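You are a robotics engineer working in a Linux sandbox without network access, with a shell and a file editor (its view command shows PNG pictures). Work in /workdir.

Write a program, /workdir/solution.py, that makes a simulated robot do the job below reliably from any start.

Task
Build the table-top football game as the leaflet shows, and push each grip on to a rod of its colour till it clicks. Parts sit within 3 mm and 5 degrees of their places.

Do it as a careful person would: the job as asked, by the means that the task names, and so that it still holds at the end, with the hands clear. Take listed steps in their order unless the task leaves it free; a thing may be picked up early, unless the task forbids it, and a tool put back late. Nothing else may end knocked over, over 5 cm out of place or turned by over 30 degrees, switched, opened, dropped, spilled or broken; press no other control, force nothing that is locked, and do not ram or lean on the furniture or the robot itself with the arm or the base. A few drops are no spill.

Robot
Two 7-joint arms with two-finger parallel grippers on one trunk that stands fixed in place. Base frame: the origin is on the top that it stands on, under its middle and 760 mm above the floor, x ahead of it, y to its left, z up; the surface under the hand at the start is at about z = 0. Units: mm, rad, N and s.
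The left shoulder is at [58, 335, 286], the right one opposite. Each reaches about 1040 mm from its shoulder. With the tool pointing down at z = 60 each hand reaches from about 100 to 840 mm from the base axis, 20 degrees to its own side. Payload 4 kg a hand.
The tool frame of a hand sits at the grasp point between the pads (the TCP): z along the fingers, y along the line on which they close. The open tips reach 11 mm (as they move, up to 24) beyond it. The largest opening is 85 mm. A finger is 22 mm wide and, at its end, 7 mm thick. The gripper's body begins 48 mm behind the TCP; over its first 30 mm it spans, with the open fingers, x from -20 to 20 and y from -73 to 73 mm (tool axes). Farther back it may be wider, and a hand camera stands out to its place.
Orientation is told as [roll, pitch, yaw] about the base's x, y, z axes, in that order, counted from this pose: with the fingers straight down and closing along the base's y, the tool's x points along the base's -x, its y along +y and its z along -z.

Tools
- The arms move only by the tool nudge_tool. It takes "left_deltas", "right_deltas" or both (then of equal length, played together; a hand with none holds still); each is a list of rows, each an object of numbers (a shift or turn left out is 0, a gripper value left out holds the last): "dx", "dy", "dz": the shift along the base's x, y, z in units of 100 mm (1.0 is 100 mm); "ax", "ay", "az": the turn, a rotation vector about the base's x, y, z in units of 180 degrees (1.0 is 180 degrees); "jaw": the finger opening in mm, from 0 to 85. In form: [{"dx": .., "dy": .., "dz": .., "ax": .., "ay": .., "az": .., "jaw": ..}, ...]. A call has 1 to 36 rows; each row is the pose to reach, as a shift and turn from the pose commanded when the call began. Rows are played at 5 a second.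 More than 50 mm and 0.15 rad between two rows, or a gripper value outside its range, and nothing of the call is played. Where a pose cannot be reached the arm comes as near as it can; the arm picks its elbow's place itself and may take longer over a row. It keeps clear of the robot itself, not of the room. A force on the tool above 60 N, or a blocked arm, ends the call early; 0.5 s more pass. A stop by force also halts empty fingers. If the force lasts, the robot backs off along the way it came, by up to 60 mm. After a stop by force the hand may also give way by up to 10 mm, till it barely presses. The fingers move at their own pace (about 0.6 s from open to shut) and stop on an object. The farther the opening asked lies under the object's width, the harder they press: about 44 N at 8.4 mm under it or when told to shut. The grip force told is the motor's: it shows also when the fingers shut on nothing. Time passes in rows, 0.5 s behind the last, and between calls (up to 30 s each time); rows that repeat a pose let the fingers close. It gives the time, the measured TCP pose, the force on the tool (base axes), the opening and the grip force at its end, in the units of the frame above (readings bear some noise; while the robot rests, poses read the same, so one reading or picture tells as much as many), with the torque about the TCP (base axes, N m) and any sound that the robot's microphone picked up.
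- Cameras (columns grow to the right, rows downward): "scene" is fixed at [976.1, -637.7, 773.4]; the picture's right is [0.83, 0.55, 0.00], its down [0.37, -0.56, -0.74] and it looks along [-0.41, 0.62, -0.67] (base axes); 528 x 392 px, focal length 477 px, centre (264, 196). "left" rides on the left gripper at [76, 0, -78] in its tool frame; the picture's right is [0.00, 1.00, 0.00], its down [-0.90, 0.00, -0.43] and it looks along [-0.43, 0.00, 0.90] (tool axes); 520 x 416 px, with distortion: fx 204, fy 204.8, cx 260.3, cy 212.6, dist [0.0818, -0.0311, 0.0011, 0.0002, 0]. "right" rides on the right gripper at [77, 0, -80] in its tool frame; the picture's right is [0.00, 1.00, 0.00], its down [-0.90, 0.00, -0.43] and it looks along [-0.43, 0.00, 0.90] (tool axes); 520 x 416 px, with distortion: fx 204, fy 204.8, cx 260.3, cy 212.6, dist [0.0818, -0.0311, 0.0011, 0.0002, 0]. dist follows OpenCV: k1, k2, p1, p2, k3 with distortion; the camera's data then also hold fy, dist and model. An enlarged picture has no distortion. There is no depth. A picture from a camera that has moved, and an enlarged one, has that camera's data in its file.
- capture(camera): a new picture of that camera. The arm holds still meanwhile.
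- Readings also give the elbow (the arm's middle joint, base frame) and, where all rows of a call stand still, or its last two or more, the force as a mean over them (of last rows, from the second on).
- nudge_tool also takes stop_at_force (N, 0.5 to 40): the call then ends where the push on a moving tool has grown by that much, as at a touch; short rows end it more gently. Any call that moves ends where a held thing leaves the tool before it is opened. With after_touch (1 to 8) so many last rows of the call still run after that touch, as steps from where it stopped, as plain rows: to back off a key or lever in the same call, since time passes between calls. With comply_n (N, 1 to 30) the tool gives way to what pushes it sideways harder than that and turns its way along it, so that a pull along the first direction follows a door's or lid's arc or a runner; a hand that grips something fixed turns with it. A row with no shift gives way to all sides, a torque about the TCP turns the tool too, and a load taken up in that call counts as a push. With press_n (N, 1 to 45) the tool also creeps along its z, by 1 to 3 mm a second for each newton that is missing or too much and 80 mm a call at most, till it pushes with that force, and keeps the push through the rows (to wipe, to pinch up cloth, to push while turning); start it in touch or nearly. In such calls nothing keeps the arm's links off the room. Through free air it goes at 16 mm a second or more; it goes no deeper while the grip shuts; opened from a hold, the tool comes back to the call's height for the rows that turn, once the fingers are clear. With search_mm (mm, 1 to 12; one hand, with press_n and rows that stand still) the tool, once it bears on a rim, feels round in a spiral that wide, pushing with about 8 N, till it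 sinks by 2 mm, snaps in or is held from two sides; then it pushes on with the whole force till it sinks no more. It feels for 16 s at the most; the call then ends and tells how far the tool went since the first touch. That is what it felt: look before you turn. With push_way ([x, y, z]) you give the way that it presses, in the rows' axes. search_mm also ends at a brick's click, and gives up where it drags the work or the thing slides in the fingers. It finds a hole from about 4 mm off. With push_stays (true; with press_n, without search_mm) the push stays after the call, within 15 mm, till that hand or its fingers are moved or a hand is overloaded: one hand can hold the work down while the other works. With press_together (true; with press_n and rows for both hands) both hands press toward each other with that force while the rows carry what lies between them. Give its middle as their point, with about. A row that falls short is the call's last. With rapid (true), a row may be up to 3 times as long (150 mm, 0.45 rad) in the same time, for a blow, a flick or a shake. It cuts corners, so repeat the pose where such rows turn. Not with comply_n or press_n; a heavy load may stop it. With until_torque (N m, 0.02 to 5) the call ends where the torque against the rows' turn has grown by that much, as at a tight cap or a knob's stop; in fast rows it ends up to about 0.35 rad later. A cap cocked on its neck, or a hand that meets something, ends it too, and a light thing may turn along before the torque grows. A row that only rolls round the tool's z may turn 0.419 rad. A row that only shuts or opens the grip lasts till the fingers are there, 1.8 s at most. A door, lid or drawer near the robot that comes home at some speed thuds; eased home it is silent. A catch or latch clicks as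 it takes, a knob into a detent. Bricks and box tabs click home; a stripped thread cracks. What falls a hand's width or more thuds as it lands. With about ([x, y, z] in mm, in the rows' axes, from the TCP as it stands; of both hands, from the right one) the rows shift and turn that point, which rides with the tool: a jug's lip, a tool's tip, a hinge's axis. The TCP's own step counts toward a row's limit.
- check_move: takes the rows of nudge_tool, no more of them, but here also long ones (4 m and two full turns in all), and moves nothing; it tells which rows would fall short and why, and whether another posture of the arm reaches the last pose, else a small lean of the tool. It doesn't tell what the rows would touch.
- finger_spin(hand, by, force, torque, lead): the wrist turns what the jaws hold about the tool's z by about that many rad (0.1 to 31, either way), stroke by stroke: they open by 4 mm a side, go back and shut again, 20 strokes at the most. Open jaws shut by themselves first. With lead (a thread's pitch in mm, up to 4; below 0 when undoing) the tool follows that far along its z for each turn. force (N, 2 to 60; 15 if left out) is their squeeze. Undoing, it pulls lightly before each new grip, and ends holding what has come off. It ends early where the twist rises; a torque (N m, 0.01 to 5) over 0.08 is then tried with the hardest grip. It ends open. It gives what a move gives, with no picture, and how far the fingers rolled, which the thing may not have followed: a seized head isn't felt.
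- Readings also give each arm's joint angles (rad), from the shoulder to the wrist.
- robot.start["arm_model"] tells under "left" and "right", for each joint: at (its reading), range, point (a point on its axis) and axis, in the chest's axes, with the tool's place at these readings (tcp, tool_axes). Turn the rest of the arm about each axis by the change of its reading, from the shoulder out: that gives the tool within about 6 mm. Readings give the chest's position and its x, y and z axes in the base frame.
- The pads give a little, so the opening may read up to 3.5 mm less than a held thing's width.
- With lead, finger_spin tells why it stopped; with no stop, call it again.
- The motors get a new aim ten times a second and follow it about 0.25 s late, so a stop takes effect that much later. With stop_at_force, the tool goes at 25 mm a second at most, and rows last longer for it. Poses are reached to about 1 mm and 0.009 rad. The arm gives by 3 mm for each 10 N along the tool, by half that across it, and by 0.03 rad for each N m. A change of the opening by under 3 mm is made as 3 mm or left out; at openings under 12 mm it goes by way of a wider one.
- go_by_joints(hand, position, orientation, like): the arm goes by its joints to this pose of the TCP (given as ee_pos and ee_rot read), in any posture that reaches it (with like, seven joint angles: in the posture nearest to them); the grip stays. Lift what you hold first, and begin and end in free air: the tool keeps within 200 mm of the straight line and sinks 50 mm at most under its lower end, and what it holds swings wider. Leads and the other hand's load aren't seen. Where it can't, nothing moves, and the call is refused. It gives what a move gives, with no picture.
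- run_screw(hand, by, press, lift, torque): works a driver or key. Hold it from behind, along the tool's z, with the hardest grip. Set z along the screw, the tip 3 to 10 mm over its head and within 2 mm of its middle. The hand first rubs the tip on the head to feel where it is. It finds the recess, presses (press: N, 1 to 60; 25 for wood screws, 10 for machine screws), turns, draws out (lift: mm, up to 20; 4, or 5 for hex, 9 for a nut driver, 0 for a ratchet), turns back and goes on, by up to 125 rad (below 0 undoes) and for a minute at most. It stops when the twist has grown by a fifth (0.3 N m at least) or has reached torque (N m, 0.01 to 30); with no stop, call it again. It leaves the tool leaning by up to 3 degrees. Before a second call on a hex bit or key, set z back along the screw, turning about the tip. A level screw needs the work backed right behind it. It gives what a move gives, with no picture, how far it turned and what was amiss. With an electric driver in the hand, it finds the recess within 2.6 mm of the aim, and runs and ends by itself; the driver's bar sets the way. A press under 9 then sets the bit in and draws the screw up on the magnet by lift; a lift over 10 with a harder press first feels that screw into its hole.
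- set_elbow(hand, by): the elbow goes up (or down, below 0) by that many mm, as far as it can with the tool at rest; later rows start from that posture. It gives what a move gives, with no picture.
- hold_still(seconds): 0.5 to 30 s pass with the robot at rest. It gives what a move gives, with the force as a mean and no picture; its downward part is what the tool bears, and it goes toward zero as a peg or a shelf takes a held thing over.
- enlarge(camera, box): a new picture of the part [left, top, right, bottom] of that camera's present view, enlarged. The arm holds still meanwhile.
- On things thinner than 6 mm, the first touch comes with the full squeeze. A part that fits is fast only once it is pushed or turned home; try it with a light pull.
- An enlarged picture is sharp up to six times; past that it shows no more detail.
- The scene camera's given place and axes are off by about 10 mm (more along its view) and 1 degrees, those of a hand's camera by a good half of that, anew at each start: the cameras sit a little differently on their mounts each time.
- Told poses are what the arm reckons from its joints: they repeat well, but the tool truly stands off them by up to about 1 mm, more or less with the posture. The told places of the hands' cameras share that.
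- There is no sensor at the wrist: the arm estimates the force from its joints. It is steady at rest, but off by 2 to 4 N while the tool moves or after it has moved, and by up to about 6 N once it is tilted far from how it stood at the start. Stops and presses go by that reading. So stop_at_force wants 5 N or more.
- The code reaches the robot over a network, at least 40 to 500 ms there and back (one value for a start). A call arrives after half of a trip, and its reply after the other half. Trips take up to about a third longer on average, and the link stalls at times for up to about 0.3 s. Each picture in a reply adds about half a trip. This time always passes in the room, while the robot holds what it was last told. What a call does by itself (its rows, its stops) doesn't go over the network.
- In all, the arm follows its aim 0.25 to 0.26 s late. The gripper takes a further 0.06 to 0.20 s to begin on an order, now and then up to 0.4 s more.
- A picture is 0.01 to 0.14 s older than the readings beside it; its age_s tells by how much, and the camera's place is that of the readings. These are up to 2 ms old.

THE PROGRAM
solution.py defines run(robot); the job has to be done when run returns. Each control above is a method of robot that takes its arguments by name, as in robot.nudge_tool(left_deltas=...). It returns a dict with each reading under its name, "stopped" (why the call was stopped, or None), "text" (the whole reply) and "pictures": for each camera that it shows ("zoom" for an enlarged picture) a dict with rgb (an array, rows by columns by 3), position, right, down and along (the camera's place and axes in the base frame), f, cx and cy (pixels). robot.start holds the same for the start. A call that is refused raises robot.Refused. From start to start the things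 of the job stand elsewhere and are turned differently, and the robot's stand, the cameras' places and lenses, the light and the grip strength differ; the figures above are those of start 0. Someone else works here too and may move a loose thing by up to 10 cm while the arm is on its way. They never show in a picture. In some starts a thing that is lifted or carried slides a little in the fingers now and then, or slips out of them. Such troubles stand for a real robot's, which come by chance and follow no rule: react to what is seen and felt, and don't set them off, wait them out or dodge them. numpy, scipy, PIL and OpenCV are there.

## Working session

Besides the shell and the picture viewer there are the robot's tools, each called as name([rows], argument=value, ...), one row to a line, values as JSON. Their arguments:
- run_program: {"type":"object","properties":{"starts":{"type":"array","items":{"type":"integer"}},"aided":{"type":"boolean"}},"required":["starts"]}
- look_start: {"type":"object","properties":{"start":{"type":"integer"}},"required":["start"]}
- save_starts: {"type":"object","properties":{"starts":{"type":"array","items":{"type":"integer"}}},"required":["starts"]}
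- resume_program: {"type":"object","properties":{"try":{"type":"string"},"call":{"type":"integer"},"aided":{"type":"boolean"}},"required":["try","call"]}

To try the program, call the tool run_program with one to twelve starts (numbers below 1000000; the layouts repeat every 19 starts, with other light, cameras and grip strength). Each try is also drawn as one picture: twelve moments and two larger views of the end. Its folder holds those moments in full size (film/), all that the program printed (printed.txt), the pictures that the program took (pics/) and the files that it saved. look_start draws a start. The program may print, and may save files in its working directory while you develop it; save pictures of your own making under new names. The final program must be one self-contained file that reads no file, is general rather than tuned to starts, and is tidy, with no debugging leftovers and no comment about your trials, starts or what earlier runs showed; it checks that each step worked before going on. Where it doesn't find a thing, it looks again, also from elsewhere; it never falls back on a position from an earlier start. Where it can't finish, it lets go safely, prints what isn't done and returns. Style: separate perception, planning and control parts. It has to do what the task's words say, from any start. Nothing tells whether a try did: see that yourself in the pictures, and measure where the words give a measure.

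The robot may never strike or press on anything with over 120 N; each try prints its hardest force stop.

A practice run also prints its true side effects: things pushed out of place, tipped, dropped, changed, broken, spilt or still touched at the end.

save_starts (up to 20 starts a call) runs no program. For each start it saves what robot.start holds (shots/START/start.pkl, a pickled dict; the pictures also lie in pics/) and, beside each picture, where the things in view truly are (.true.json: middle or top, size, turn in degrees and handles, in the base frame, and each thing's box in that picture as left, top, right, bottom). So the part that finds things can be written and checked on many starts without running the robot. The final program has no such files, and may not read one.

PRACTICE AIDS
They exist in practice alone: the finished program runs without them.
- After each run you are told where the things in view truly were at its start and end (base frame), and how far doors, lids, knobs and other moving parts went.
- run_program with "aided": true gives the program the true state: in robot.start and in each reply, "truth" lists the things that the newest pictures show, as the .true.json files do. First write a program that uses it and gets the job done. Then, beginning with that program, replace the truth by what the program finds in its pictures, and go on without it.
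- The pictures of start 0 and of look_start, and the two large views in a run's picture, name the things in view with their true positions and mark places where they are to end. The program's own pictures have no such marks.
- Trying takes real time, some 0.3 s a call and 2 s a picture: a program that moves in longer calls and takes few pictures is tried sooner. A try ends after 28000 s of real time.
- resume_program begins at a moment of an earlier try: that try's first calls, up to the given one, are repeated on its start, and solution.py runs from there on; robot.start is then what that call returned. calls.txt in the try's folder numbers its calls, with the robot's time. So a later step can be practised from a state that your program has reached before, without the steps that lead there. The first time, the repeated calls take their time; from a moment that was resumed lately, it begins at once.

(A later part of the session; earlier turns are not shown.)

```bash
cd /workdir; cat src/e_fit.py src/e_gfind.py
```

```text
# ---- Fitting a known shape to a picture ------------------------------------------------

Fit = namedtuple("Fit", "pose information support seen")
Leeway = namedtuple("Leeway", "frame spread")  # how far a pose may be off, in the axes of a frame


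def on_table(where):
    return Leeway(pose(position=where[:3, 3]), (60, 60, 0.8, 0.003, 0.003, 1))


def anywhere(where):
    return Leeway(pose(position=where[:3, 3]), (60, 60, 30, 0.3, 0.3, 1))


def near(where):
    return Leeway(pose(position=where[:3, 3]), (3, 3, 0.8, 0.003, 0.003, 0.015))


def in_notches(where):
    return Leeway(where, (8, 1.5, 0.4, 0.1, 0.002, 0.008))


def in_fingers(pads):
    return Leeway(pads, (1.5, 0.4, 1.5, 0.01, 0.015, 0.01))


def outline_samples(view, kind, where):
    """Points on the outlines of a thing's solids: the points, their outward normals, and colours."""
    hulls = []
    for solid in kind.solids:
        if solid.colour == "hole" and unit(view.eye - where[:3, 3]) @ where[:3, 2] < 0.15:
            continue
        points = apply(where, solid.points)
        pixels = view.project(points)[0].astype(np.float32)
        order = cv2.convexHull(pixels, returnPoints=False)[:, 0]
        hulls.append((solid.colour, points[order], pixels[order]))
    samples = []
    for colour, points, pixels in hulls:
        ends, steps = np.roll(points, -1, 0), np.roll(pixels, -1, 0) - pixels
        lengths = np.linalg.norm(ends - points, axis=1) * np.minimum(view.project(points)[1], view.project(ends)[1])
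        lengths = np.minimum(lengths, np.linalg.norm(steps, axis=1))
        marks = np.r_[0, np.cumsum(lengths)]
        along = np.arange(0.5, marks[-1], max(2.0 if colour == "hole" else 4.0, marks[-1] / 600))
        edge = np.searchsorted(marks, along) - 1
        spots = points[edge] + (ends - points)[edge] * ((along - marks[edge]) / lengths[edge])[:, None]
        normals = unit(steps[edge] @ [[0, -1], [1, 0]])
        beyond = view.project(spots)[0] + 1.5 * normals
        free = np.ones(len(spots), bool)
        for other_colour, _, other in hulls:
            if other is not pixels and "hole" not in (colour, other_colour):
                free &= ~within(other, beyond)
        samples.append((spots[free], normals[free], colour))
    return samples


def within(hull, pixels):
    normals = (np.roll(hull, -1, 0) - hull) @ [[0, -1], [1, 0]]
    return (pixels @ normals.T < (hull * normals).sum(1)).all(1)


def line_samples(view, kind, where):
    """Points on the white lines that a thing shows, and the lines' normals in the picture."""
    shown = ~blocked(apply(inverse(where), view.eye), kind.marks, kind.boxes)
    points, ahead = apply(where, kind.marks[shown]), apply(where, (kind.marks + kind.ways)[shown])
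    return points, unit((view.project(ahead)[0] - view.project(points)[0]) @ [[0, -1], [1, 0]])


def measure_offsets(view, points, normals, colour, reach):
    """How far along each normal (pixels) the picture shows the edge or line, and how like the right one it is (0 to 1)."""
    pixels, scale = view.project(points)
    limits = np.maximum(reach * scale, 2.5)[:, None]
    width = max(0.7 * np.median(scale), 0.8)
    steps = np.arange(-1, 1.001, 1 / np.ceil(2 * min(limits.max(), 90) + 8 * width + 8))
    steps *= (len(steps) - 1) / 4
    grid = pixels[:, None] + steps[:, None] * normals[:, None]
    if colour == "line":
        profile = view.read(view.image.min(2), grid)
        strength = -ndimage.gaussian_filter1d(profile, 2 * width, order=2) * (2 * width) ** 2
        likeness = 1.0 * (strength > 0.09 * profile) * (strength > 5)
    else:
        strength = np.linalg.norm(ndimage.gaussian_filter1d(np.sqrt(view.read(view.image, grid)), 1.6, axis=1, order=1), axis=2)
        coloured = view.read(view.mask(colour), grid)
        inside = (np.roll(coloured, 4, 1) > 0.5) | (np.roll(coloured, max(int(3 * width), 4), 1) > 0.5)
        glare = 0.1 * (reach < 1) * (strength > 0.12)  # close to the outline, a clear edge will do without the colour
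        likeness = (strength > 0.05) * np.maximum(inside, glare) * (1 - 0.8 * np.roll(coloured, -5, 1))
    peak = (strength >= np.roll(strength, 1, 1)) & (strength > np.roll(strength, -1, 1)) & (np.abs(steps) <= limits)
    merit = strength * likeness * peak * (1 - 0.6 * (steps / limits) ** 2)
    best, rows = merit.argmax(1).clip(1, len(steps) - 2), np.arange(len(points))
    before, here, after = (strength[rows, best + k] for k in (-1, 0, 1))
    offsets = steps[best] + 0.25 * (before - after) / np.minimum(before - 2 * here + after, -1e-9)
    return np.where(merit[rows, best] > 0, (offsets, likeness[rows, best]), 0.0)


class Match:
    """The edges and lines that one view shows close to where a thing's would be."""

    def __init__(self, view, kind, where, cover, reach):
        groups = outline_samples(view, kind, where)
        if len(kind.marks) and (not groups or reach < 2 < view.project(where[:3, 3])[1]):
            groups.append((*line_samples(view, kind, where), "line"))
        found = [(np.zeros((0, 3)), np.zeros((0, 2)), [], [], np.zeros(0, str))]
        for points, normals, colour in groups:
            shown = view.shows(points, cover)
            if shown.any():
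                points, normals = points[shown], normals[shown]
                found.append((points, normals, *measure_offsets(view, points, normals, colour, reach), np.full(len(points), colour)))
        points, self.normals, offsets, self.likeness, colours = (np.concatenate(column) for column in zip(*found))
        self.view, self.local = view, apply(inverse(where), points)
        self.seen = len(points) / max(sum(len(group[0]) for group in groups), 1)
        self.aims = view.project(points)[0] + offsets[:, None] * self.normals
        self.errors = np.select([colours == "line", colours == "steel"], [0.06, 0.3], 0.15)
        # Neighbouring points err alike, so that many of them count for a few only.
        valid, on_line = self.likeness > 0, colours == "line"
        self.shares = valid * np.where(on_line, 80 / max(np.sum(valid & on_line), 80), 16 / max(np.sum(valid & ~on_line), 32))

    def misses(self, where):
        """For a pose: the points, how far each is from what was found for it (mm), and the pixels in a mm there."""
        points = apply(where, self.local)
        pixels, scale = self.view.project(points)
        return points, ((self.aims - pixels) * self.normals).sum(1) / scale, scale

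    def equations(self, where, frame, tolerance):
        """The normal equations for a shift and a turn in a frame's axes, with little weight on wide misses."""
        points, misses, scale = self.misses(where)
        depthwise = -(self.normals * (self.view.project(points)[0] - self.view.centre)).sum(1) / self.view.focal
        slopes = np.c_[self.normals, depthwise] @ self.view.camera[:3, :3].T @ frame[:3, :3]
        slopes = np.c_[slopes, np.cross(apply(inverse(frame), points), slopes)]
        doubts = (misses / np.maximum(np.maximum(tolerance, 2 * self.errors), 0.5 / scale)) ** 2
        weights = self.shares / ((0.3 / scale) ** 2 + self.errors ** 2) / (1 + doubts) ** 2
        return slopes.T @ (slopes * weights[:, None]), slopes.T @ (weights * misses)

    def tally(self, where):
        """For each way that an edge may run, how many points there are and how many of them are borne out."""
        _, misses, scale = self.misses(where)
        close = np.abs(misses) < np.maximum(np.maximum(0.4, 2 * self.errors), 1 / scale)
        ways = np.square(self.normals @ ring(1, 24)[:12].T) ** 2
        return ways.sum(0), (close * self.likeness ** 0.2) @ ways


def fit(views, kind, start, leeway, cover=(), reaches=(5, 3, 1.5, 0.8, 0.6)):
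    """The pose at which a thing's outlines and lines match some views best.

    The boxes in cover hide what lies behind them. Of the result, seen is the share of the outline that
    is in view. Support is the share of that which is borne out, with much weight on the edges of
    the direction that does worst: so a bar that is misplaced along its length has little."""
    prior = np.diag(1 / np.square(leeway.spread))
    anchor, change, where = inverse(leeway.frame) @ start, np.zeros(6), start
    for reach in reaches:
        matches = [Match(view, kind, where, cover, reach) for view in views]
        seen = max(match.seen for match in matches)
        if sum(np.count_nonzero(match.likeness) for match in matches) < 8:
            return Fit(where, prior, 0.0, seen)
        for tolerance in reach * np.array([1.0, 0.6, 0.4, 0.3]):
            pivot = leeway.frame @ shift(*change[:3])
            information, pull = map(sum, zip((prior, -prior @ change), *(match.equations(where, pivot, tolerance) for match in matches)))
            step = np.linalg.solve(information, pull)
            change = np.r_[change[:3] + step[:3], (Rotation.from_rotvec(step[3:]) * Rotation.from_rotvec(change[3:])).as_rotvec()]
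            where = leeway.frame @ from_vector(change) @ anchor
    counts, borne = np.array([match.tally(where) for match in matches]).transpose(1, 0, 2)
    worst = ((borne + 0.3) / (counts + 1.5)).min(1)
    return Fit(where, information, (borne.sum() / counts.sum() + np.average(worst, weights=counts.sum(1))) / 2, seen)


def fit_in_fingers(view, kind, start, pads):
    """The pose of a thing that may have slid or tipped between the pads: the one that is borne out best for the least change."""
    def attempt(slide, reaches):
        guess = pads @ shift(slide[0], 0, slide[1]) @ turn(Y, slide[2]) @ inverse(pads) @ start
        found = fit([view], kind, guess, in_fingers(pads), (), reaches)
        x, _, z, _, tip, _ = to_vector(inverse(pads) @ found.pose @ inverse(start) @ pads)
        return found.support - 0.012 * np.linalg.norm([x, max(z, -3 * z), np.degrees(tip)]), (x, z, np.degrees(tip)), found

    tries = [attempt((0, 0, 0), (0.8, 0.6, 0.5))] + [attempt((0, down, 0), (2, 1, 0.6, 0.5)) for down in (0, 3, 6, 10)]
    if max(merit for merit, _, _ in tries) < 0.6:
        tries += [attempt(slide, (4, 2, 1, 0.6, 0.5)) for slide in itertools.product((0, -6, 6), (0, 7), (0, -5, 5))]
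    _, slide, _ = max(tries, key=lambda entry: entry[0])
    tries += [attempt(slide, (1, 0.6, 0.5))]
    return max(tries, key=lambda entry: entry[0])[2]


def hole_agrees(view, where):
    """Whether the end of a grip that faces the camera shows a hole just where the pose says so."""
    eye = apply(inverse(where), view.eye)
    if abs(eye[0]) - GRIP_HALF < 0.15 * np.linalg.norm(eye):
        return True
    spots = corners(np.sign(eye[0]) * GRIP_HALF + np.arange(-1.5, 1.6, 0.25), (-5.3, 0, 5.3), (-0.5, 0.5))
    left, middle, right = view.read(view.image.mean(2), view.project(apply(where, spots))[0]).reshape(-1, 3, 2).mean(2).T
    return (np.min(middle / np.minimum(left, right)) < 0.73) == (eye[0] < 0)


def solve_mount(views, fits):
    """How the camera truly sits on its mount, from views of the case that the hand took turned in several ways."""
    arm_error = np.diag(np.square([0.25, 0.25, 0.25, 0.001, 0.001, 0.001]))
    whiten = [np.linalg.cholesky(np.linalg.inv(np.linalg.inv(found.information) + arm_error)).T for found in fits]
    seen = [inverse(view.camera) @ found.pose for view, found in zip(views, fits)]

    def case_of(unknown):
        return shift(*unknown[6:9]) @ turn(Z, unknown[9])

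    def misses(unknown):
        case, rows = case_of(unknown), [unknown[:3] / 15, unknown[3:6] / 0.02, unknown[8:9] / 0.4]
        for view, local, weight in zip(views, seen, whiten):
            where = view.told @ from_vector(unknown[:6]) @ local
            rows.append(weight @ np.r_[where[:3, 3] - case[:3, 3], Rotation.from_matrix(where[:3, :3] @ case[:3, :3].T).as_rotvec()])
        return np.concatenate(rows)

    last = fits[-1].pose
    result = least_squares(misses, np.r_[np.zeros(6), last[:2, 3], 0, heading(last[:3, 0])], x_scale="jac")
    return from_vector(result.x[:6]), case_of(result.x), np.abs(result.fun).max()


# ---- Finding things --------------------------------------------------------------------

def level_grid(xs, ys, z, cell):
    """Points of a level rectangle, as the pixels of a map."""
    x, y = np.meshgrid(np.arange(xs[0], xs[1] + 0.1, cell), np.arange(ys[0], ys[1] + 0.1, cell))
    return np.dstack([x, y, np.full(x.shape, float(z))])


def spot_case(view):
    """Roughly where the case is, from its pitch's colours and lines; None if it is not in view."""
    table, green = level_grid(*WORKSPACE, FLOOR_Z, 6.0), view.mask("green")
    density = cv2.GaussianBlur(view.read(green, view.project(table)[0]), (0, 0), 10)
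    middle = table[np.unravel_index(density.argmax(), density.shape)]
    span = 2 * int(5 * view.project(middle)[1]) + 5
    light = view.image.min(2)
    ridges = (light > 1.15 * cv2.blur(light, (span, span))) & (cv2.blur(green.astype(np.float32), (span, span)) > 0.35)
    layers = np.dstack([green, view.mask("red"), view.mask("blue"), ridges]).astype(np.float32)
    x, y, _ = level_grid((-140, 140), (-74, 74), 0, 2.0).transpose(2, 0, 1)
    area = (np.abs(x) > 107) & (np.abs(y) < 34)
    lines = (np.abs(x) < 2.5) | (np.abs(np.hypot(x, y) - 23.3) < 2.5)
    pattern = np.dstack([1.0 - 2 * area, 3 * area * (x < 0), 3 * area * (x > 0), 12 * (lines - lines.mean())]).astype(np.float32)
    window = level_grid((-240, 240), (-134, 134), FLOOR_Z, 2.0)

    def match(angle):
        frame = shift(*middle[:2]) @ turn(Z, angle)
        ground = view.read(layers, view.project(apply(frame, window))[0])
        _, score, _, (column, row) = cv2.minMaxLoc(cv2.matchTemplate(ground, pattern, cv2.TM_CCORR))
        return score / area.size, angle, frame @ shift(2 * column - 100, 2 * row - 60)

    rough = max(map(match, np.arange(0, 360, 6.0)))[1]
    score, _, where = max(map(match, rough + np.arange(-4, 4.1, 1.0)))
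    return where if score > 0.3 else None


class Plan:
    """Views laid flat, as maps of the table at any height."""

    CELL = 2.0

    def __init__(self, views, known=()):
        self.views, self.origin = views, np.array(WORKSPACE)[:, 0]
        self.size = tuple(int(span / self.CELL) for span in np.ptp(WORKSPACE, axis=1))
        self.known, self.cover = known, boxes_of(known)
        solids = [solid for thing in known for solid in outer_solids(thing)]
        self.shown = [~(view.hidden | view.cover(solids, 2)) for view in views]

    def map(self, colour, levels, unseen=0.0):
        """How surely an upright body that spans the levels has that colour, for each cell."""
        total, weight = np.float32(1e-3 * unseen), np.float32(1e-3)
        for view, shown in zip(self.views, self.shown):
            layers = np.dstack([view.mask(colour) & shown, shown]).astype(np.float32)
            flat = np.min([self._flatten(view, layers, z) for z in levels], 0)
            total, weight = total + flat[..., 0], weight + flat[..., 1]
        return total / weight

    def _flatten(self, view, layers, z):
        cells = np.float32([(0, 0), (50, 0), (0, 50), (50, 50)]) + np.float32((view.on_level(view.centre, z)[0, :2] - self.origin) / self.CELL)
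        pixels = view.project(np.c_[cells * self.CELL + self.origin, np.full(4, z)])[0]
        return cv2.warpPerspective(layers, cv2.getPerspectiveTransform(np.float32(pixels), cells), self.size)

    def at(self, ground, points):
        """The values of a map at points."""
        cells = np.clip(((points[..., :2] - self.origin) / self.CELL).round().astype(int), 0, np.array(self.size) - 1)
        return ground[cells[..., 1], cells[..., 0]]

    def blobs(self, ground):
        """The middle, the extent and the area of each patch of a map."""
        _, _, stats, middles = cv2.connectedComponentsWithStats((ground > 0.5).astype(np.uint8))
        return [(middle, box[:4], box[4] * self.CELL ** 2) for middle, box in zip(middles[1:] * self.CELL + self.origin, stats[1:])]

    def footprints(self, ground, length, width, least=0.45):
        """The poses on the table of rectangles of that size that stand out in a map, best first."""
        inner = [int(side / self.CELL / 2 - 0.4) * 2 + 1 for side in (length, width)]
        outer = [inner[0] + 12, inner[1] + 8]
        share, found = np.prod(inner) / np.prod(outer), []
        solid = cv2.morphologyEx(ground, cv2.MORPH_OPEN, np.ones((inner[1] // 2 + 1,) * 2, np.uint8))
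        for _, (left, top, wide, high), area in self.blobs(solid):
            if area < 0.3 * length * width or np.hypot(wide, high) < 0.45 * inner[0]:
                continue
            middle, span = (float(left + wide / 2), float(top + high / 2)), int(np.hypot(wide, high) + outer[0] / 2)
            for angle in np.arange(0, 180, np.clip(300 / length, 1.5, 6)):
                warp = cv2.getRotationMatrix2D(middle, angle, 1.0) + [[0, 0, span / 2 - middle[0]], [0, 0, span / 2 - middle[1]]]
                turned = cv2.warpAffine(ground, warp, (span, span))
                inside, both = (cv2.blur(turned, tuple(size), borderType=cv2.BORDER_CONSTANT) for size in (inner, outer))
                score = inside - (both - share * inside) / (1 - share)
                if score.max() > least:
                    peaks = (score > least) & (score == cv2.dilate(score, np.ones(inner[::-1], np.uint8)))
                    for row, column in np.argwhere(peaks)[:12]:
                        spot = (cv2.invertAffineTransform(warp) @ [column, row, 1]) * self.CELL + self.origin
                        found.append((score[row, column], shift(*spot) @ turn(Z, angle)))
        best = []
        for _, where in sorted(found, key=lambda entry: -entry[0]):
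            if all(np.any(np.abs(apply(inverse(other), where[:3, 3])[:2]) > (0.8 * length, 0.9 * width)) for other in best):
                best.append(where)
        return best

    def best_fit(self, kind, guesses, reaches):
        """The best fit from some guesses of one thing's pose, in the views that show it best."""
        def merit(pair):
            view, shown = pair
            pixels, scale = view.project(kind.hull.placed(guesses[0]).edge_points(10))
            steepness = unit(view.eye - guesses[0][:3, 3])[2]
            return view.read(shown, pixels).mean() ** 3 * np.sqrt(scale.min()) * steepness ** 2

        best = Fit(guesses[0], None, 0.0, 0.0)
        for view, _ in sorted(zip(self.views, self.shown), key=merit, reverse=True)[:3]:
            for guess in guesses if best.support < 0.72 else ():
                found = fit([view], kind, guess, on_table(guess), self.cover, reaches)
                if found.seen > 0.4 and found.support > best.support:
                    best = found
        return best


def outer_solids(thing):
    """Convex solids that take in a thing and all that it hides."""
    if thing.kind is CASE:
        return [Box.spanning((-x, x), (-y, y), (0, z)).placed(thing.pose).corners() for x, y, z in ((150, 85, WALL_Z), (176, 36, FLOOR_Z))]
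    return [box.corners() for box in thing.boxes()]


def leaflet_poses(plan):
    """The pose of the leaflet, from its bright sheet, as a list that is empty if it is not seen."""
    lean = LEAFLET.boxes[0].frame[:3, :3]
    rows = [(height, np.linspace(-195, 195, 9), 1.0) for height in (15, 100, 200, 280)]
    rows += [(height, np.array([-228, 228]), -0.5) for height in (15, 100, 200, 280)]
    rows += [(height, np.linspace(-195, 195, 9), -1.0) for height in (-18, 323)]
    maps = {height: cv2.blur(plan.map("lit white", [height * lean[2, 2]], unseen=0.4), (7, 7)) for height, _, _ in rows}

    def best(spots, angles):
        found = []
        for angle in angles:
            frame = turn(Z, angle)[:3, :3] @ lean
            scores = sum(weight * plan.at(maps[height], spots[:, None] + corners([0], ys, [height]) @ frame.T).mean(1) for height, ys, weight in rows)
            found.append((scores.max(), angle, spots[scores.argmax()]))
        return max(found, key=lambda entry: entry[0])

    _, angle, spot = best(level_grid(*WORKSPACE, 0, 20.0).reshape(-1, 3), range(0, 360, 6))
    score, angle, spot = best(spot + level_grid((-30, 30), (-30, 30), 0, 3.0).reshape(-1, 3), angle + np.arange(-6, 7))
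    if score < 1.8:
        return []
    rough = shift(*spot) @ turn(Z, angle)
    found = plan.best_fit(LEAFLET, [rough], (14, 7, 3, 2))
    return [found.pose if found.support > 0.5 and apart(found.pose, rough)[0] < 25 else rough]


def rod_guesses(plan, kind):
    """Poses of upright rods, from rows of men on a steel shaft."""
    men = [middle for middle, _, area in plan.blobs(plan.map(kind.colour, (kind.rest - 4, kind.rest + 13))) if 30 < area < 330]
    steel, guesses = plan.map("steel", [kind.rest], unseen=0.5), []
    for first, last in itertools.combinations(men, 2):
        middle = (first + last) / 2
        has_third = any(np.linalg.norm(man - middle) < 6 for man in men)
        if abs(np.linalg.norm(last - first) - np.ptp(kind.men)) < 6 and has_third == (len(kind.men) == 3):
            ways = [shift(*middle, kind.rest) @ turn(Z, heading(way)) for way in (last - first, first - last)]
            shaft = corners(np.r_[-100:-68:4, 70:102:4], (-2, 0, 2), [0])
            if plan.at(steel, apply(ways[0], shaft)).reshape(-1, 3).max(1).mean() > 0.45:
                guesses.append(ways[:1])
    return guesses


def holder_poses(plan):
    """The pose of the rod holder, as a list that is empty if it is not seen; all four rods in it give it away."""
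    rods = [thing.pose for thing in plan.known if thing.kind in RODS and thing.base is None]
    ground = ndimage.grey_closing(plan.map(HOLDER.colour, [3]), 11)
    if not rods:
        spots = [[spot, spot @ turn(Z, 90)] for spot in plan.footprints(ground, 174, 174)]
        fits = [plan.best_fit(HOLDER, ways, (16, 12, 6, 3, 1.5)) for ways in spots]
        return [found.pose for found in sorted(fits, key=lambda found: -found.support) if found.support > 0.45]
    spots = [levelled(rod, 0) @ shift(y=slot) for rod in rods for slot in HOLDER_SLOTS]
    floor = corners(np.arange(-70, 71.0, 5), np.arange(-85, 86.0, 5), [0])

    def merit(spot):
        inside = sum(np.linalg.norm(apply(inverse(spot), rod[:3, 3])[:2]) < 75 for rod in rods)
        return inside + plan.at(ground, apply(spot, floor)).mean()

    return [max(spots, key=merit)]


def find(plan, kind, least):
    """The poses of the loose things of a kind that the plan's views bear out by at least so much, the surest first."""
    if kind in (LEAFLET, HOLDER):
        return leaflet_poses(plan) if kind is LEAFLET else holder_poses(plan)
    if kind in RODS:
        guesses = rod_guesses(plan, kind)
    else:
        if kind is GOAL:
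            spots, ways = plan.footprints(plan.map("lit white", [2 * kind.rest]), 55, 34), (90, -90)
        else:
            spots = plan.footprints(plan.map(lit(kind.colour), [10, 13], unseen=0.3), *kind.size[:2], least=0.35 if kind in STRIPS else 0.5)
            ways = (0,)
        guesses = [[spot @ shift(z=kind.rest) @ turn(Z, way) for way in ways] for spot in spots]
    poses = []
    for found in sorted((plan.best_fit(kind, ways, (6, 3, 1.5, 0.8)) for ways in guesses), key=lambda found: -found.support):
        if found.support > least - 0.07 * (kind in RODS) and all(apart(found.pose, other)[0] > 12 for other in poses):
            poses.append(found.pose @ turn(Z, 180 * (kind in RODS and long_end(plan.views, found.pose, plan.cover) < 0)))
    return poses


def take_stock(views, known, least):
    """The things of the kit that views show besides the known ones."""
    things = []
    for kind, count in STOCK.items():
        missing = count - sum(thing.kind is kind for thing in known)
        if missing:
            things += [Thing(kind, where) for where in find(Plan(views, known + things), kind, least)[:missing]]
    return things
```

```bash
cd /workdir; cat src/e_hstray.py src/f_arm.py src/g_grasps.py
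```

```text
# ---- Finding a part that has fallen, however it lies -------------------------------------

FLIPS = [np.eye(4)] + [turn(axis, 180) for axis in (X, Y, Z)]


def patches(thing, colour):
    """Convex solids that take in what a known thing shows of a colour."""
    if thing.kind is CASE and colour in ("red", "blue"):
        return [apply(thing.pose @ turn(Z, 180 * (colour == "red")), corners((107, 140), (-34, 34), [FLOOR_Z]))]
    return [box.corners() for box in thing.boxes()] if thing.kind is LEAFLET or thing.kind.colour == colour else []


def carve(views, colour, known, points):
    """Those points that have a colour in nearly all views that show them, where no known thing accounts for it."""
    solids, cover = [solid for thing in known for solid in patches(thing, colour)], boxes_of(known)
    layers = [view.mask(lit(colour)) & ~view.hidden & ~view.cover(solids, 2.5) for view in views]
    points = points[sum(view.sample(layer, points).astype(int) for view, layer in zip(views, layers)) >= 2]
    for box in cover:
        points = points[box.distance(points) > 2.5]
    shown = [view.shows(points, cover) for view in views]
    ayes = sum(seen & view.sample(layer, points) for view, layer, seen in zip(views, layers, shown))
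    noes = sum(seen & ~view.sample(view.mask(colour), points) for view, seen in zip(views, shown))
    return points[ayes >= 2 + 3 * noes]


def stray_spots(views, kind, known, area):
    """Places in or near an area where something unknown has a kind's colour, the likeliest first."""
    low, high = area.min(0) - 100, area.max(0) + 100
    cloud = carve(views, kind.colour, known, lattice((*low, 5), (*high, 110), (4, 4, 6)))
    spots, reach = [], kind.size.max() / 2 + 10
    while len(cloud) > 8 and len(spots) < 3:
        tree = cKDTree(cloud)
        densest = cloud[tree.query_ball_point(cloud, 14, return_length=True).argmax()]
        members = tree.query_ball_point(densest, 2 * reach if kind in STRIPS else min(reach, 100))
        spots.append(cloud[members].mean(0))
        cloud = np.delete(cloud, members, 0)
    return spots


def stray_guesses(kind, cloud):
    """Poses in which a thing fills a cloud of points well without sticking out of it, the best first."""
    random = np.random.default_rng(0)
    solids = [solid.points for solid in kind.solids if solid.colour == kind.colour]
    volumes = np.array([np.ptp(points, axis=0).prod() for points in solids])
    body = np.vstack([random.dirichlet(np.full(len(points), 1.5 / len(points)), int(64 * share)) @ points
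                      for points, share in zip(solids, volumes / volumes.sum())])
    tree, sample = cKDTree(cloud), cloud[random.choice(len(cloud), 60)]

    def misfits(poses):
        outside = tree.query(spread(poses, body), distance_upper_bound=15)[0]
        unfilled = np.min([box.distance(spread(np.linalg.inv(poses), sample)) for box in kind.boxes], 0)
        return outside.clip(0, 15).mean(1) + 0.5 * unfilled.clip(0, 15).mean(1)

    rotations = Rotation.random(6000, random_state=0).as_matrix()
    poses = np.array([pose(rotation, cloud.mean(0) - rotation @ body.mean(0)) for rotation in rotations])
    poses = poses[np.argsort(misfits(poses))[:48]]
    for size in 0.8 ** np.arange(12):
        steps = random.normal(size=(30, 6)) * size * np.r_[kind.size[0] / 15 + 3, 6, 6, 0.4, [12 / kind.size[0]] * 2]
        trials = poses[:, None] @ np.array([np.eye(4)] + [from_vector(step) for step in steps])
        poses = trials[np.arange(len(poses)), misfits(trials.reshape(-1, 4, 4)).reshape(len(poses), -1).argmin(1)]
    guesses = []
    for where in poses[np.argsort(misfits(poses))]:
        where = face_up(kind, where @ turn(Z, 180 * (where[:3, 0].sum() < 0)))
        for guess in [where @ flip for flip in FLIPS] if kind is GOAL else [where]:
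            if all(max(np.divide(apart(guess, other), (6, 18))) > 1 for other in guesses):
                guesses.append(guess)
    return guesses[:24 if kind is GOAL else 8]


def face_up(kind, where):
    """Of the poses in which a thing looks the same, the one in which it is most nearly upright."""
    if kind in GRIPS:
        return where @ turn(X, np.degrees(np.arctan2(-where[2, 1], where[2, 2])))
    return where @ turn(X, 180) if kind in STRIPS and where[2, 2] < 0 else where


def long_end(views, where, cover):
    """How surely the end of a rod's shaft that the pose takes for the long one is so: from -1 to 1."""
    def steel_share(points):
        shown = np.array([view.shows(points, cover) for view in views])
        steel = np.array([view.sample(view.mask("steel"), points) for view in views])
        return ((shown & steel).sum() + 0.5) / (shown.sum() + 1)

    tip = corners(np.arange(111, 121.0), [0], [0])
    return steel_share(apply(where, tip)) - steel_share(apply(where, -tip))


def find_stray(views, kind, known, spot):
    """The best fit of a part that lies in any attitude near a spot; None if nothing is there."""
    reach = 0.7 * kind.size.max() + 30
    cloud = carve(views, kind.colour, known, lattice((*(spot[:2] - reach), 3), (*(spot[:2] + reach), 150), np.full(3, 3.0)))
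    if len(cloud) < 20:
        return None
    cover = boxes_of(known)

    def refined(guess, reaches):
        return fit(views, kind, guess, anywhere(guess), cover, reaches)

    fits = sorted((refined(guess, (6, 3, 1.5)) for guess in stray_guesses(kind, cloud)), key=lambda found: -found.support)
    guesses = [face_up(kind, found.pose) for found in fits[:3]]
    if kind in RODS:
        guesses = [guess @ turn(Z, 180 * (long_end(views, guess, cover) < 0)) for guess in guesses]
    return max((refined(guess, (3, 1.5, 0.8, 0.6)) for guess in guesses), key=lambda found: found.support)


# ======================================================================================
# Planning
# ======================================================================================

class Arm:
    """The kinematics of one arm. All methods take many postures or poses at once."""

    MARGINS = np.array([0.2, 0.2, 0.2, 0.1, 0.25, 0.12, 0.2])  # kept to the joints' ends
    LEAST_BEND = {3: 0.45, 5: 0.25}  # elbow and wrist are not stretched further than this
    LENGTH = 790.0  # from the shoulder to the wrist, at the most
    SWIVELS = (-0.3, 0.3, -0.9, 0.9)  # readings of the third joint, the best first

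    def __init__(self, model, start):
        chest = pose(np.array(start["chest axes"]).T, start["chest position"])
        self.known = np.array(model["at"])
        self.low, self.high = np.array(model["range"]).T + [self.MARGINS, -self.MARGINS]
        for joint, bend in self.LEAST_BEND.items():
            self.low[joint] = bend
        self.points = apply(chest, model["point"])
        self.axes = unit(np.array(model["axis"]) @ chest[:3, :3].T)
        self.tool = chest @ pose(np.array(model["tool_axes"]).T, model["tcp"])
        self.wrist = apply(inverse(self.tool), self.points[5])
        self.shoulder = self.points[1]

    def forward(self, postures):
        """The joints' points and axes, and the tool's pose."""
        rotation, offset = np.tile(np.eye(3), (len(postures), 1, 1)), 0.0
        points, axes = [], []
        for point, axis, angles in zip(self.points, self.axes, (postures - self.known).T):
            points.append(rotation @ point + offset)
            axes.append(rotation @ axis)
            rotation = rotation @ Rotation.from_rotvec(np.outer(angles, axis)).as_matrix()
            offset = points[-1] - rotation @ point
        frames = np.tile(np.eye(4), (len(postures), 1, 1))
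        frames[:, :3, :3], frames[:, :3, 3] = rotation, offset
        return np.stack(points, 1), np.stack(axes, 1), frames @ self.tool

    def solve(self, tools, swivels):
        """Postures with the elbow up that reach the poses, and which of them are fit for use."""
        wrists = tools[:, :3, :3] @ self.wrist + tools[:, :3, 3]
        postures = np.tile([0, 0.6, 0, 1.4, 0, 0, 0.0], (len(tools), 1))
        postures[:, 2] = swivels
        points, axes, _ = self.forward(postures)
        postures[:, 0] = self._angle(points[:, 5] - self.shoulder, wrists - self.shoulder, axes[:, 0])
        for _ in range(10):
            points, axes, _ = self.forward(postures)
            miss = wrists - points[:, 5]
            rates = np.cross(axes, points[:, 5:6] - points)[:, [0, 1, 3]]
            normal = rates @ rates.transpose(0, 2, 1) + 50 * np.eye(3)
            step = np.linalg.solve(normal, rates @ miss[..., None])[..., 0]
            postures[:, [0, 1, 3]] += step / np.maximum(1, np.abs(step).max(1, keepdims=True) / 0.5)
        last_axis = tools[:, :3, :3] @ (self.tool[:3, :3].T @ self.axes[6])
        axes = self.forward(postures)[1]
        hinge = unit(np.cross(axes[:, 6], last_axis))
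        postures[:, 4] = self._angle(axes[:, 5], hinge, axes[:, 4])
        postures[:, 5] = self._angle(axes[:, 6], last_axis, hinge)
        postures[:, 6] = self._angle(self.forward(postures)[2][:, :3, 0], tools[:, :3, 0], last_axis)
        return postures, (np.linalg.norm(miss, axis=1) < 1) & (self.slack(postures) > 0)

    def slack(self, postures):
        """How far the nearest joint is from the end of its working range."""
        return np.minimum(postures - self.low, self.high - postures).min(-1)

    def spheres(self, postures):
        """Centres and radii of spheres that cover the links up to the gripper."""
        points = self.forward(postures)[0]
        links = [(1, 3, 9, 50), (3, 5, 8, 44), (5, 6, 5, 40)]
        centres = np.concatenate([np.linspace(points[:, a], points[:, b], count, axis=1) for a, b, count, _ in links], 1)
        return centres, np.concatenate([np.full(count, radius) for _, _, count, radius in links])

    @staticmethod
    def _angle(start, end, axis):
        """The turn about an axis that takes one direction to another."""
        start, end = (v - axis * (v * axis).sum(1, keepdims=True) for v in (start, end))
        return np.arctan2((np.cross(start, end) * axis).sum(1), (start * end).sum(1))


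# ---- Grasps and seats ------------------------------------------------------------------

Grasp = namedtuple("Grasp", "tool width opening cost")  # the tool's pose in the thing's axes
LEANS = (0, -12, 12, -24, 24, -35, 35, -45, -55)  # about the fingers' closing line; above 0 lowers the camera
ROLLS = (0, -12, 12, -24, 24, -36, 36, -48, 48)  # about a rod
SPARES = (14, 9, 6)  # how much wider than a thing the fingers come to it, the safest first


def pinches(spot, facing, lowest, width, cost=0.0, leans=LEANS):
    """Grasps from above about a spot, with the camera facing that way and no fingertip below lowest."""
    grasps = []
    for lean in leans:
        sine, cosine = np.sin(np.radians(lean)), np.cos(np.radians(lean))
        inset = (spot[2] - lowest - FINGER_HALF * abs(sine)) / cosine
        aside = np.sign(lean) * np.clip(6 - inset, 0, 6)  # a shallow hold is at the tip's lower corner
        tool = shift(*spot) @ turn(Z, facing + 180) @ turn(Y, -lean) @ TOOL_DOWN @ shift(-aside, 0, inset - tip_reach(width))
        grasps.append(Grasp(tool, width, width + SPARES[0], cost))
    return grasps


def goal_grasps():
    """By the sides behind the ribs, or else from front to back across the roof."""
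    grasps, ribs = [], Box.spanning((-17, 3.5), (-40, 40), (-21, 22))
    for facing in (0, 180):
        for lean in LEANS[:7]:
            sides = (pinches((x, 0, 11), facing, -4, 55, leans=[lean]) for x in np.arange(9, 24.0))
            grasps += next((side for side in sides if ribs.distance(apply(side[0].tool, hand_spheres(57)[0])).min() > 0), [])
        grasps += pinches((0, 0, 17), facing + 90, 3.5, 33.8, cost=0.8)
    return grasps


def strip_grasps(kind):
    """Across the width, best so near an end that the camera sees its hole."""
    places = ((60, 0), (20, 0.3), (100, 0.5), (-50, 0.8)) if kind is RAIL else ((0, 0), (35, 0.3), (-35, 0.5))
    return [grasp for end, facing in ((1, 0), (-1, 180)) for x, cost in places for grasp in pinches((end * x, 0, 0), facing, -4, 16, cost)]


def rod_grasps(kind):
    """By the chest of a man near the middle."""
    men = [x for x in kind.men if abs(x) < 30]
    return [grasp for x in men for facing in (0, 180) for grasp in pinches((x, 0, 4), facing, -9, 12, abs(x - 5) / 100)]


def grip_grasps():
    """Across the grip, with the camera on the side of its hole."""
    return [grasp for x, cost in ((3, 0), (11, 0.3), (-4, 0.3)) for grasp in pinches((x, 0, 0), 180, -6, 16, cost)]


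def shifting_grasps(kind):
    """Grasps that serve to set a thing down elsewhere."""
    if kind not in GRIPS:
        return (ALL_ROUND if kind in RODS else GRASPS)[kind]
    across = [pinches((x, 0, 0), facing, -6, 16, abs(x) / 50) for x in (0, -14, 14) for facing in (0, 180)]
    return sum(across + [pinches((0, 0, 0), facing, -6, 2 * GRIP_HALF, 0.3) for facing in (90, -90)], [])


def tail_grasps():
    """On the short end of a rod that lies in the case."""
    grasps = [grasp for x, facing in itertools.product((2, -2), (180, 0))
              for grasp in pinches((ROD_TAIL + x, 0, 0), facing, -12, 6, (2 - x) / 10 + 0.1 * (facing == 0))]
    return [grasp._replace(tool=turn(X, roll) @ grasp.tool) for grasp in grasps for roll in ROLLS]


def all_round_grasps(kind):
    """Grasps from all sides, for a thing in any attitude."""
    def about(frame, width, leans, depths, cost=0.0):
        """Across a frame's y axis, with the fingertips so far beyond its origin."""
        return [Grasp(frame @ turn(Y, lean) @ turn(Z, facing) @ TOOL_DOWN @ shift(z=depth - tip_reach(width)), width, width + SPARES[0],
                      cost + (max(depths) - depth) / 12) for lean in leans for facing in (0, 180) for depth in depths]

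    if kind is GOAL:
        fans = [about(shift(-8, 0, z), 64, range(0, 360, 15), (8, 2), abs(z) / 30) for z in (-9, 0, 9)]
        fans += [about(shift(0, 19 * side, 12) @ turn(Z, 90), 33.8, np.arange(0, 121, 15) * side, (9,), 0.4) for side in (-1, 1)]
        fans += [about(shift(8, 19 * side, 0) @ turn(X, 90), 41, 90 + np.arange(-15, 121, 15) * side, (9,), 0.6) for side in (-1, 1)]
    elif kind in STRIPS:
        fans = [about(shift(x) @ turn(X, roll + half), width, (0, -20, 20), depths, abs(x) / 150) for half in (0, 180)
                for roll, width, depths in ((0, 16, (4, 0.5)), (90, 12, (4, -4))) for x in np.linspace(-0.4, 0.4, 7) * kind.size[0]]
    elif kind in RODS:
        places = list(np.convolve(kind.men, (0.5, 0.5), "valid")) + [ROD_TAIL + 4, ROD_TIP - 20]
        fans = [about(shift(x) @ turn(X, roll), 6, (0, -15, 15), (8, 4), abs(x) / 80) for x in places for roll in range(0, 360, 15)]
    else:
        fans = [about(shift(x) @ turn(X, roll), 16, range(-60, 61, 20), (5,), abs(x) / 40) for x in (0, -13, 13) for roll in range(0, 360, 30)]
        fans += [about(turn(Z, 90), 2 * GRIP_HALF, range(-45, 46, 15), (5,), 0.3)]
    return [grasp for grasp in sum(fans, [])
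            if min(box.distance(apply(grasp.tool, hand_spheres(round(grasp.width + 3))[0])).min() for box in kind.boxes) > 0]


def rests(kind):
    """The attitudes in which a thing may be left on the table, in groups from the best to the worst."""
    def rolled(*rolls):
        return [turn(X, roll) for roll in rolls]

    def on_top(attitude):
        return moved(attitude, -min(apply(attitude, solid.points)[:, 2].min() for solid in kind.solids) * Z)

    if kind in STRIPS:  # one that is held by its broad faces is stood on an edge, so tilted that it tips on to one of them
        groups = [rolled(0, 180), rolled(45, -45, 135, -135), rolled(90, -90)]
    elif kind is GOAL:
        groups = [rolled(0), [turn(Y, 90), turn(Y, -90)], rolled(180, 90, -90)]
    else:
        groups = [rolled(94, -94), rolled(60, -60, 30, -30, 0)] if kind in RODS else [rolled(*range(0, 360, 15))]
    return [[on_top(attitude) for attitude in group] for group in groups]


ALL_ROUND, RESTS = {kind: all_round_grasps(kind) for kind in PARTS}, {kind: rests(kind) for kind in PARTS}
GRASPS = {GOAL: goal_grasps(), **{kind: strip_grasps(kind) for kind in STRIPS},
          **{kind: rod_grasps(kind) for kind in RODS}, **{kind: grip_grasps() for kind in GRIPS}}
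TAIL_GRASPS = tail_grasps()

Seat = namedtuple("Seat", "kind pose depth")  # in the case's axes; depth is how far the part goes down into it
SEATS = (
    Seat(GOAL, turn(Z, 180) @ shift(152.95, 0, FLOOR_Z + 20.5), WALL_Z - FLOOR_Z),
    Seat(GOAL, shift(152.95, 0, FLOOR_Z + 20.5), WALL_Z - FLOOR_Z),
    Seat(RED_DEFENCE, shift(-90, 0, ROD_Z) @ turn(Z, -90), 8),
    Seat(RED_ATTACK, shift(30, 0, ROD_Z) @ turn(Z, -90), 8),
    Seat(BLUE_ATTACK, shift(-30, 0, ROD_Z) @ turn(Z, 90), 8),
    Seat(BLUE_DEFENCE, shift(90, 0, ROD_Z) @ turn(Z, 90), 8),
    Seat(RAIL, shift(0, -PIN_Y, WALL_Z + 6), PIN_Z - WALL_Z),
    Seat(RAIL, shift(0, PIN_Y, WALL_Z + 6), PIN_Z - WALL_Z),
    Seat(BLUE_BAR, shift(PIN_X, 0, WALL_Z + 18) @ turn(Z, 90), PIN_Z - WALL_Z - 12),
    Seat(RED_BAR, shift(-PIN_X, 0, WALL_Z + 18) @ turn(Z, 90), PIN_Z - WALL_Z - 12),
)
GRIP_ON_ROD = shift(ROD_TIP + GRIP_HALF - GRIP_DEPTH)
RUN_UP = GRIP_DEPTH + 9  # how far from its place on the rod a grip is lined up


def seat_of(kind):
    return next(seat for seat in SEATS if seat.kind is kind)


def is_seated(kind, local):
    """Whether a pose in the case's axes is that of a seat; a rod may have slid and rolled in its notches."""
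    ends = corners((-0.5, 0.5), (-0.5, 0.5), [0]) * kind.size * (1, kind is GOAL, 0)
    limits = (15 if kind in RODS else 3, 3, 3)
    return any(np.all(np.abs(apply(inverse(place) @ local, ends) - ends) < limits) and (kind in RODS or local[2, 2] > 0.99)
               for seat in SEATS if seat.kind is kind for place in equal_poses(kind, seat.pose))


def equal_poses(kind, where):
    """The poses in which a thing of this kind looks and fits the same."""
    if kind in STRIPS:
        return [where, where @ turn(Z, 180)]
    return [where @ turn(X, roll) for roll in ROLLS] if kind in GRIPS else [where]
```

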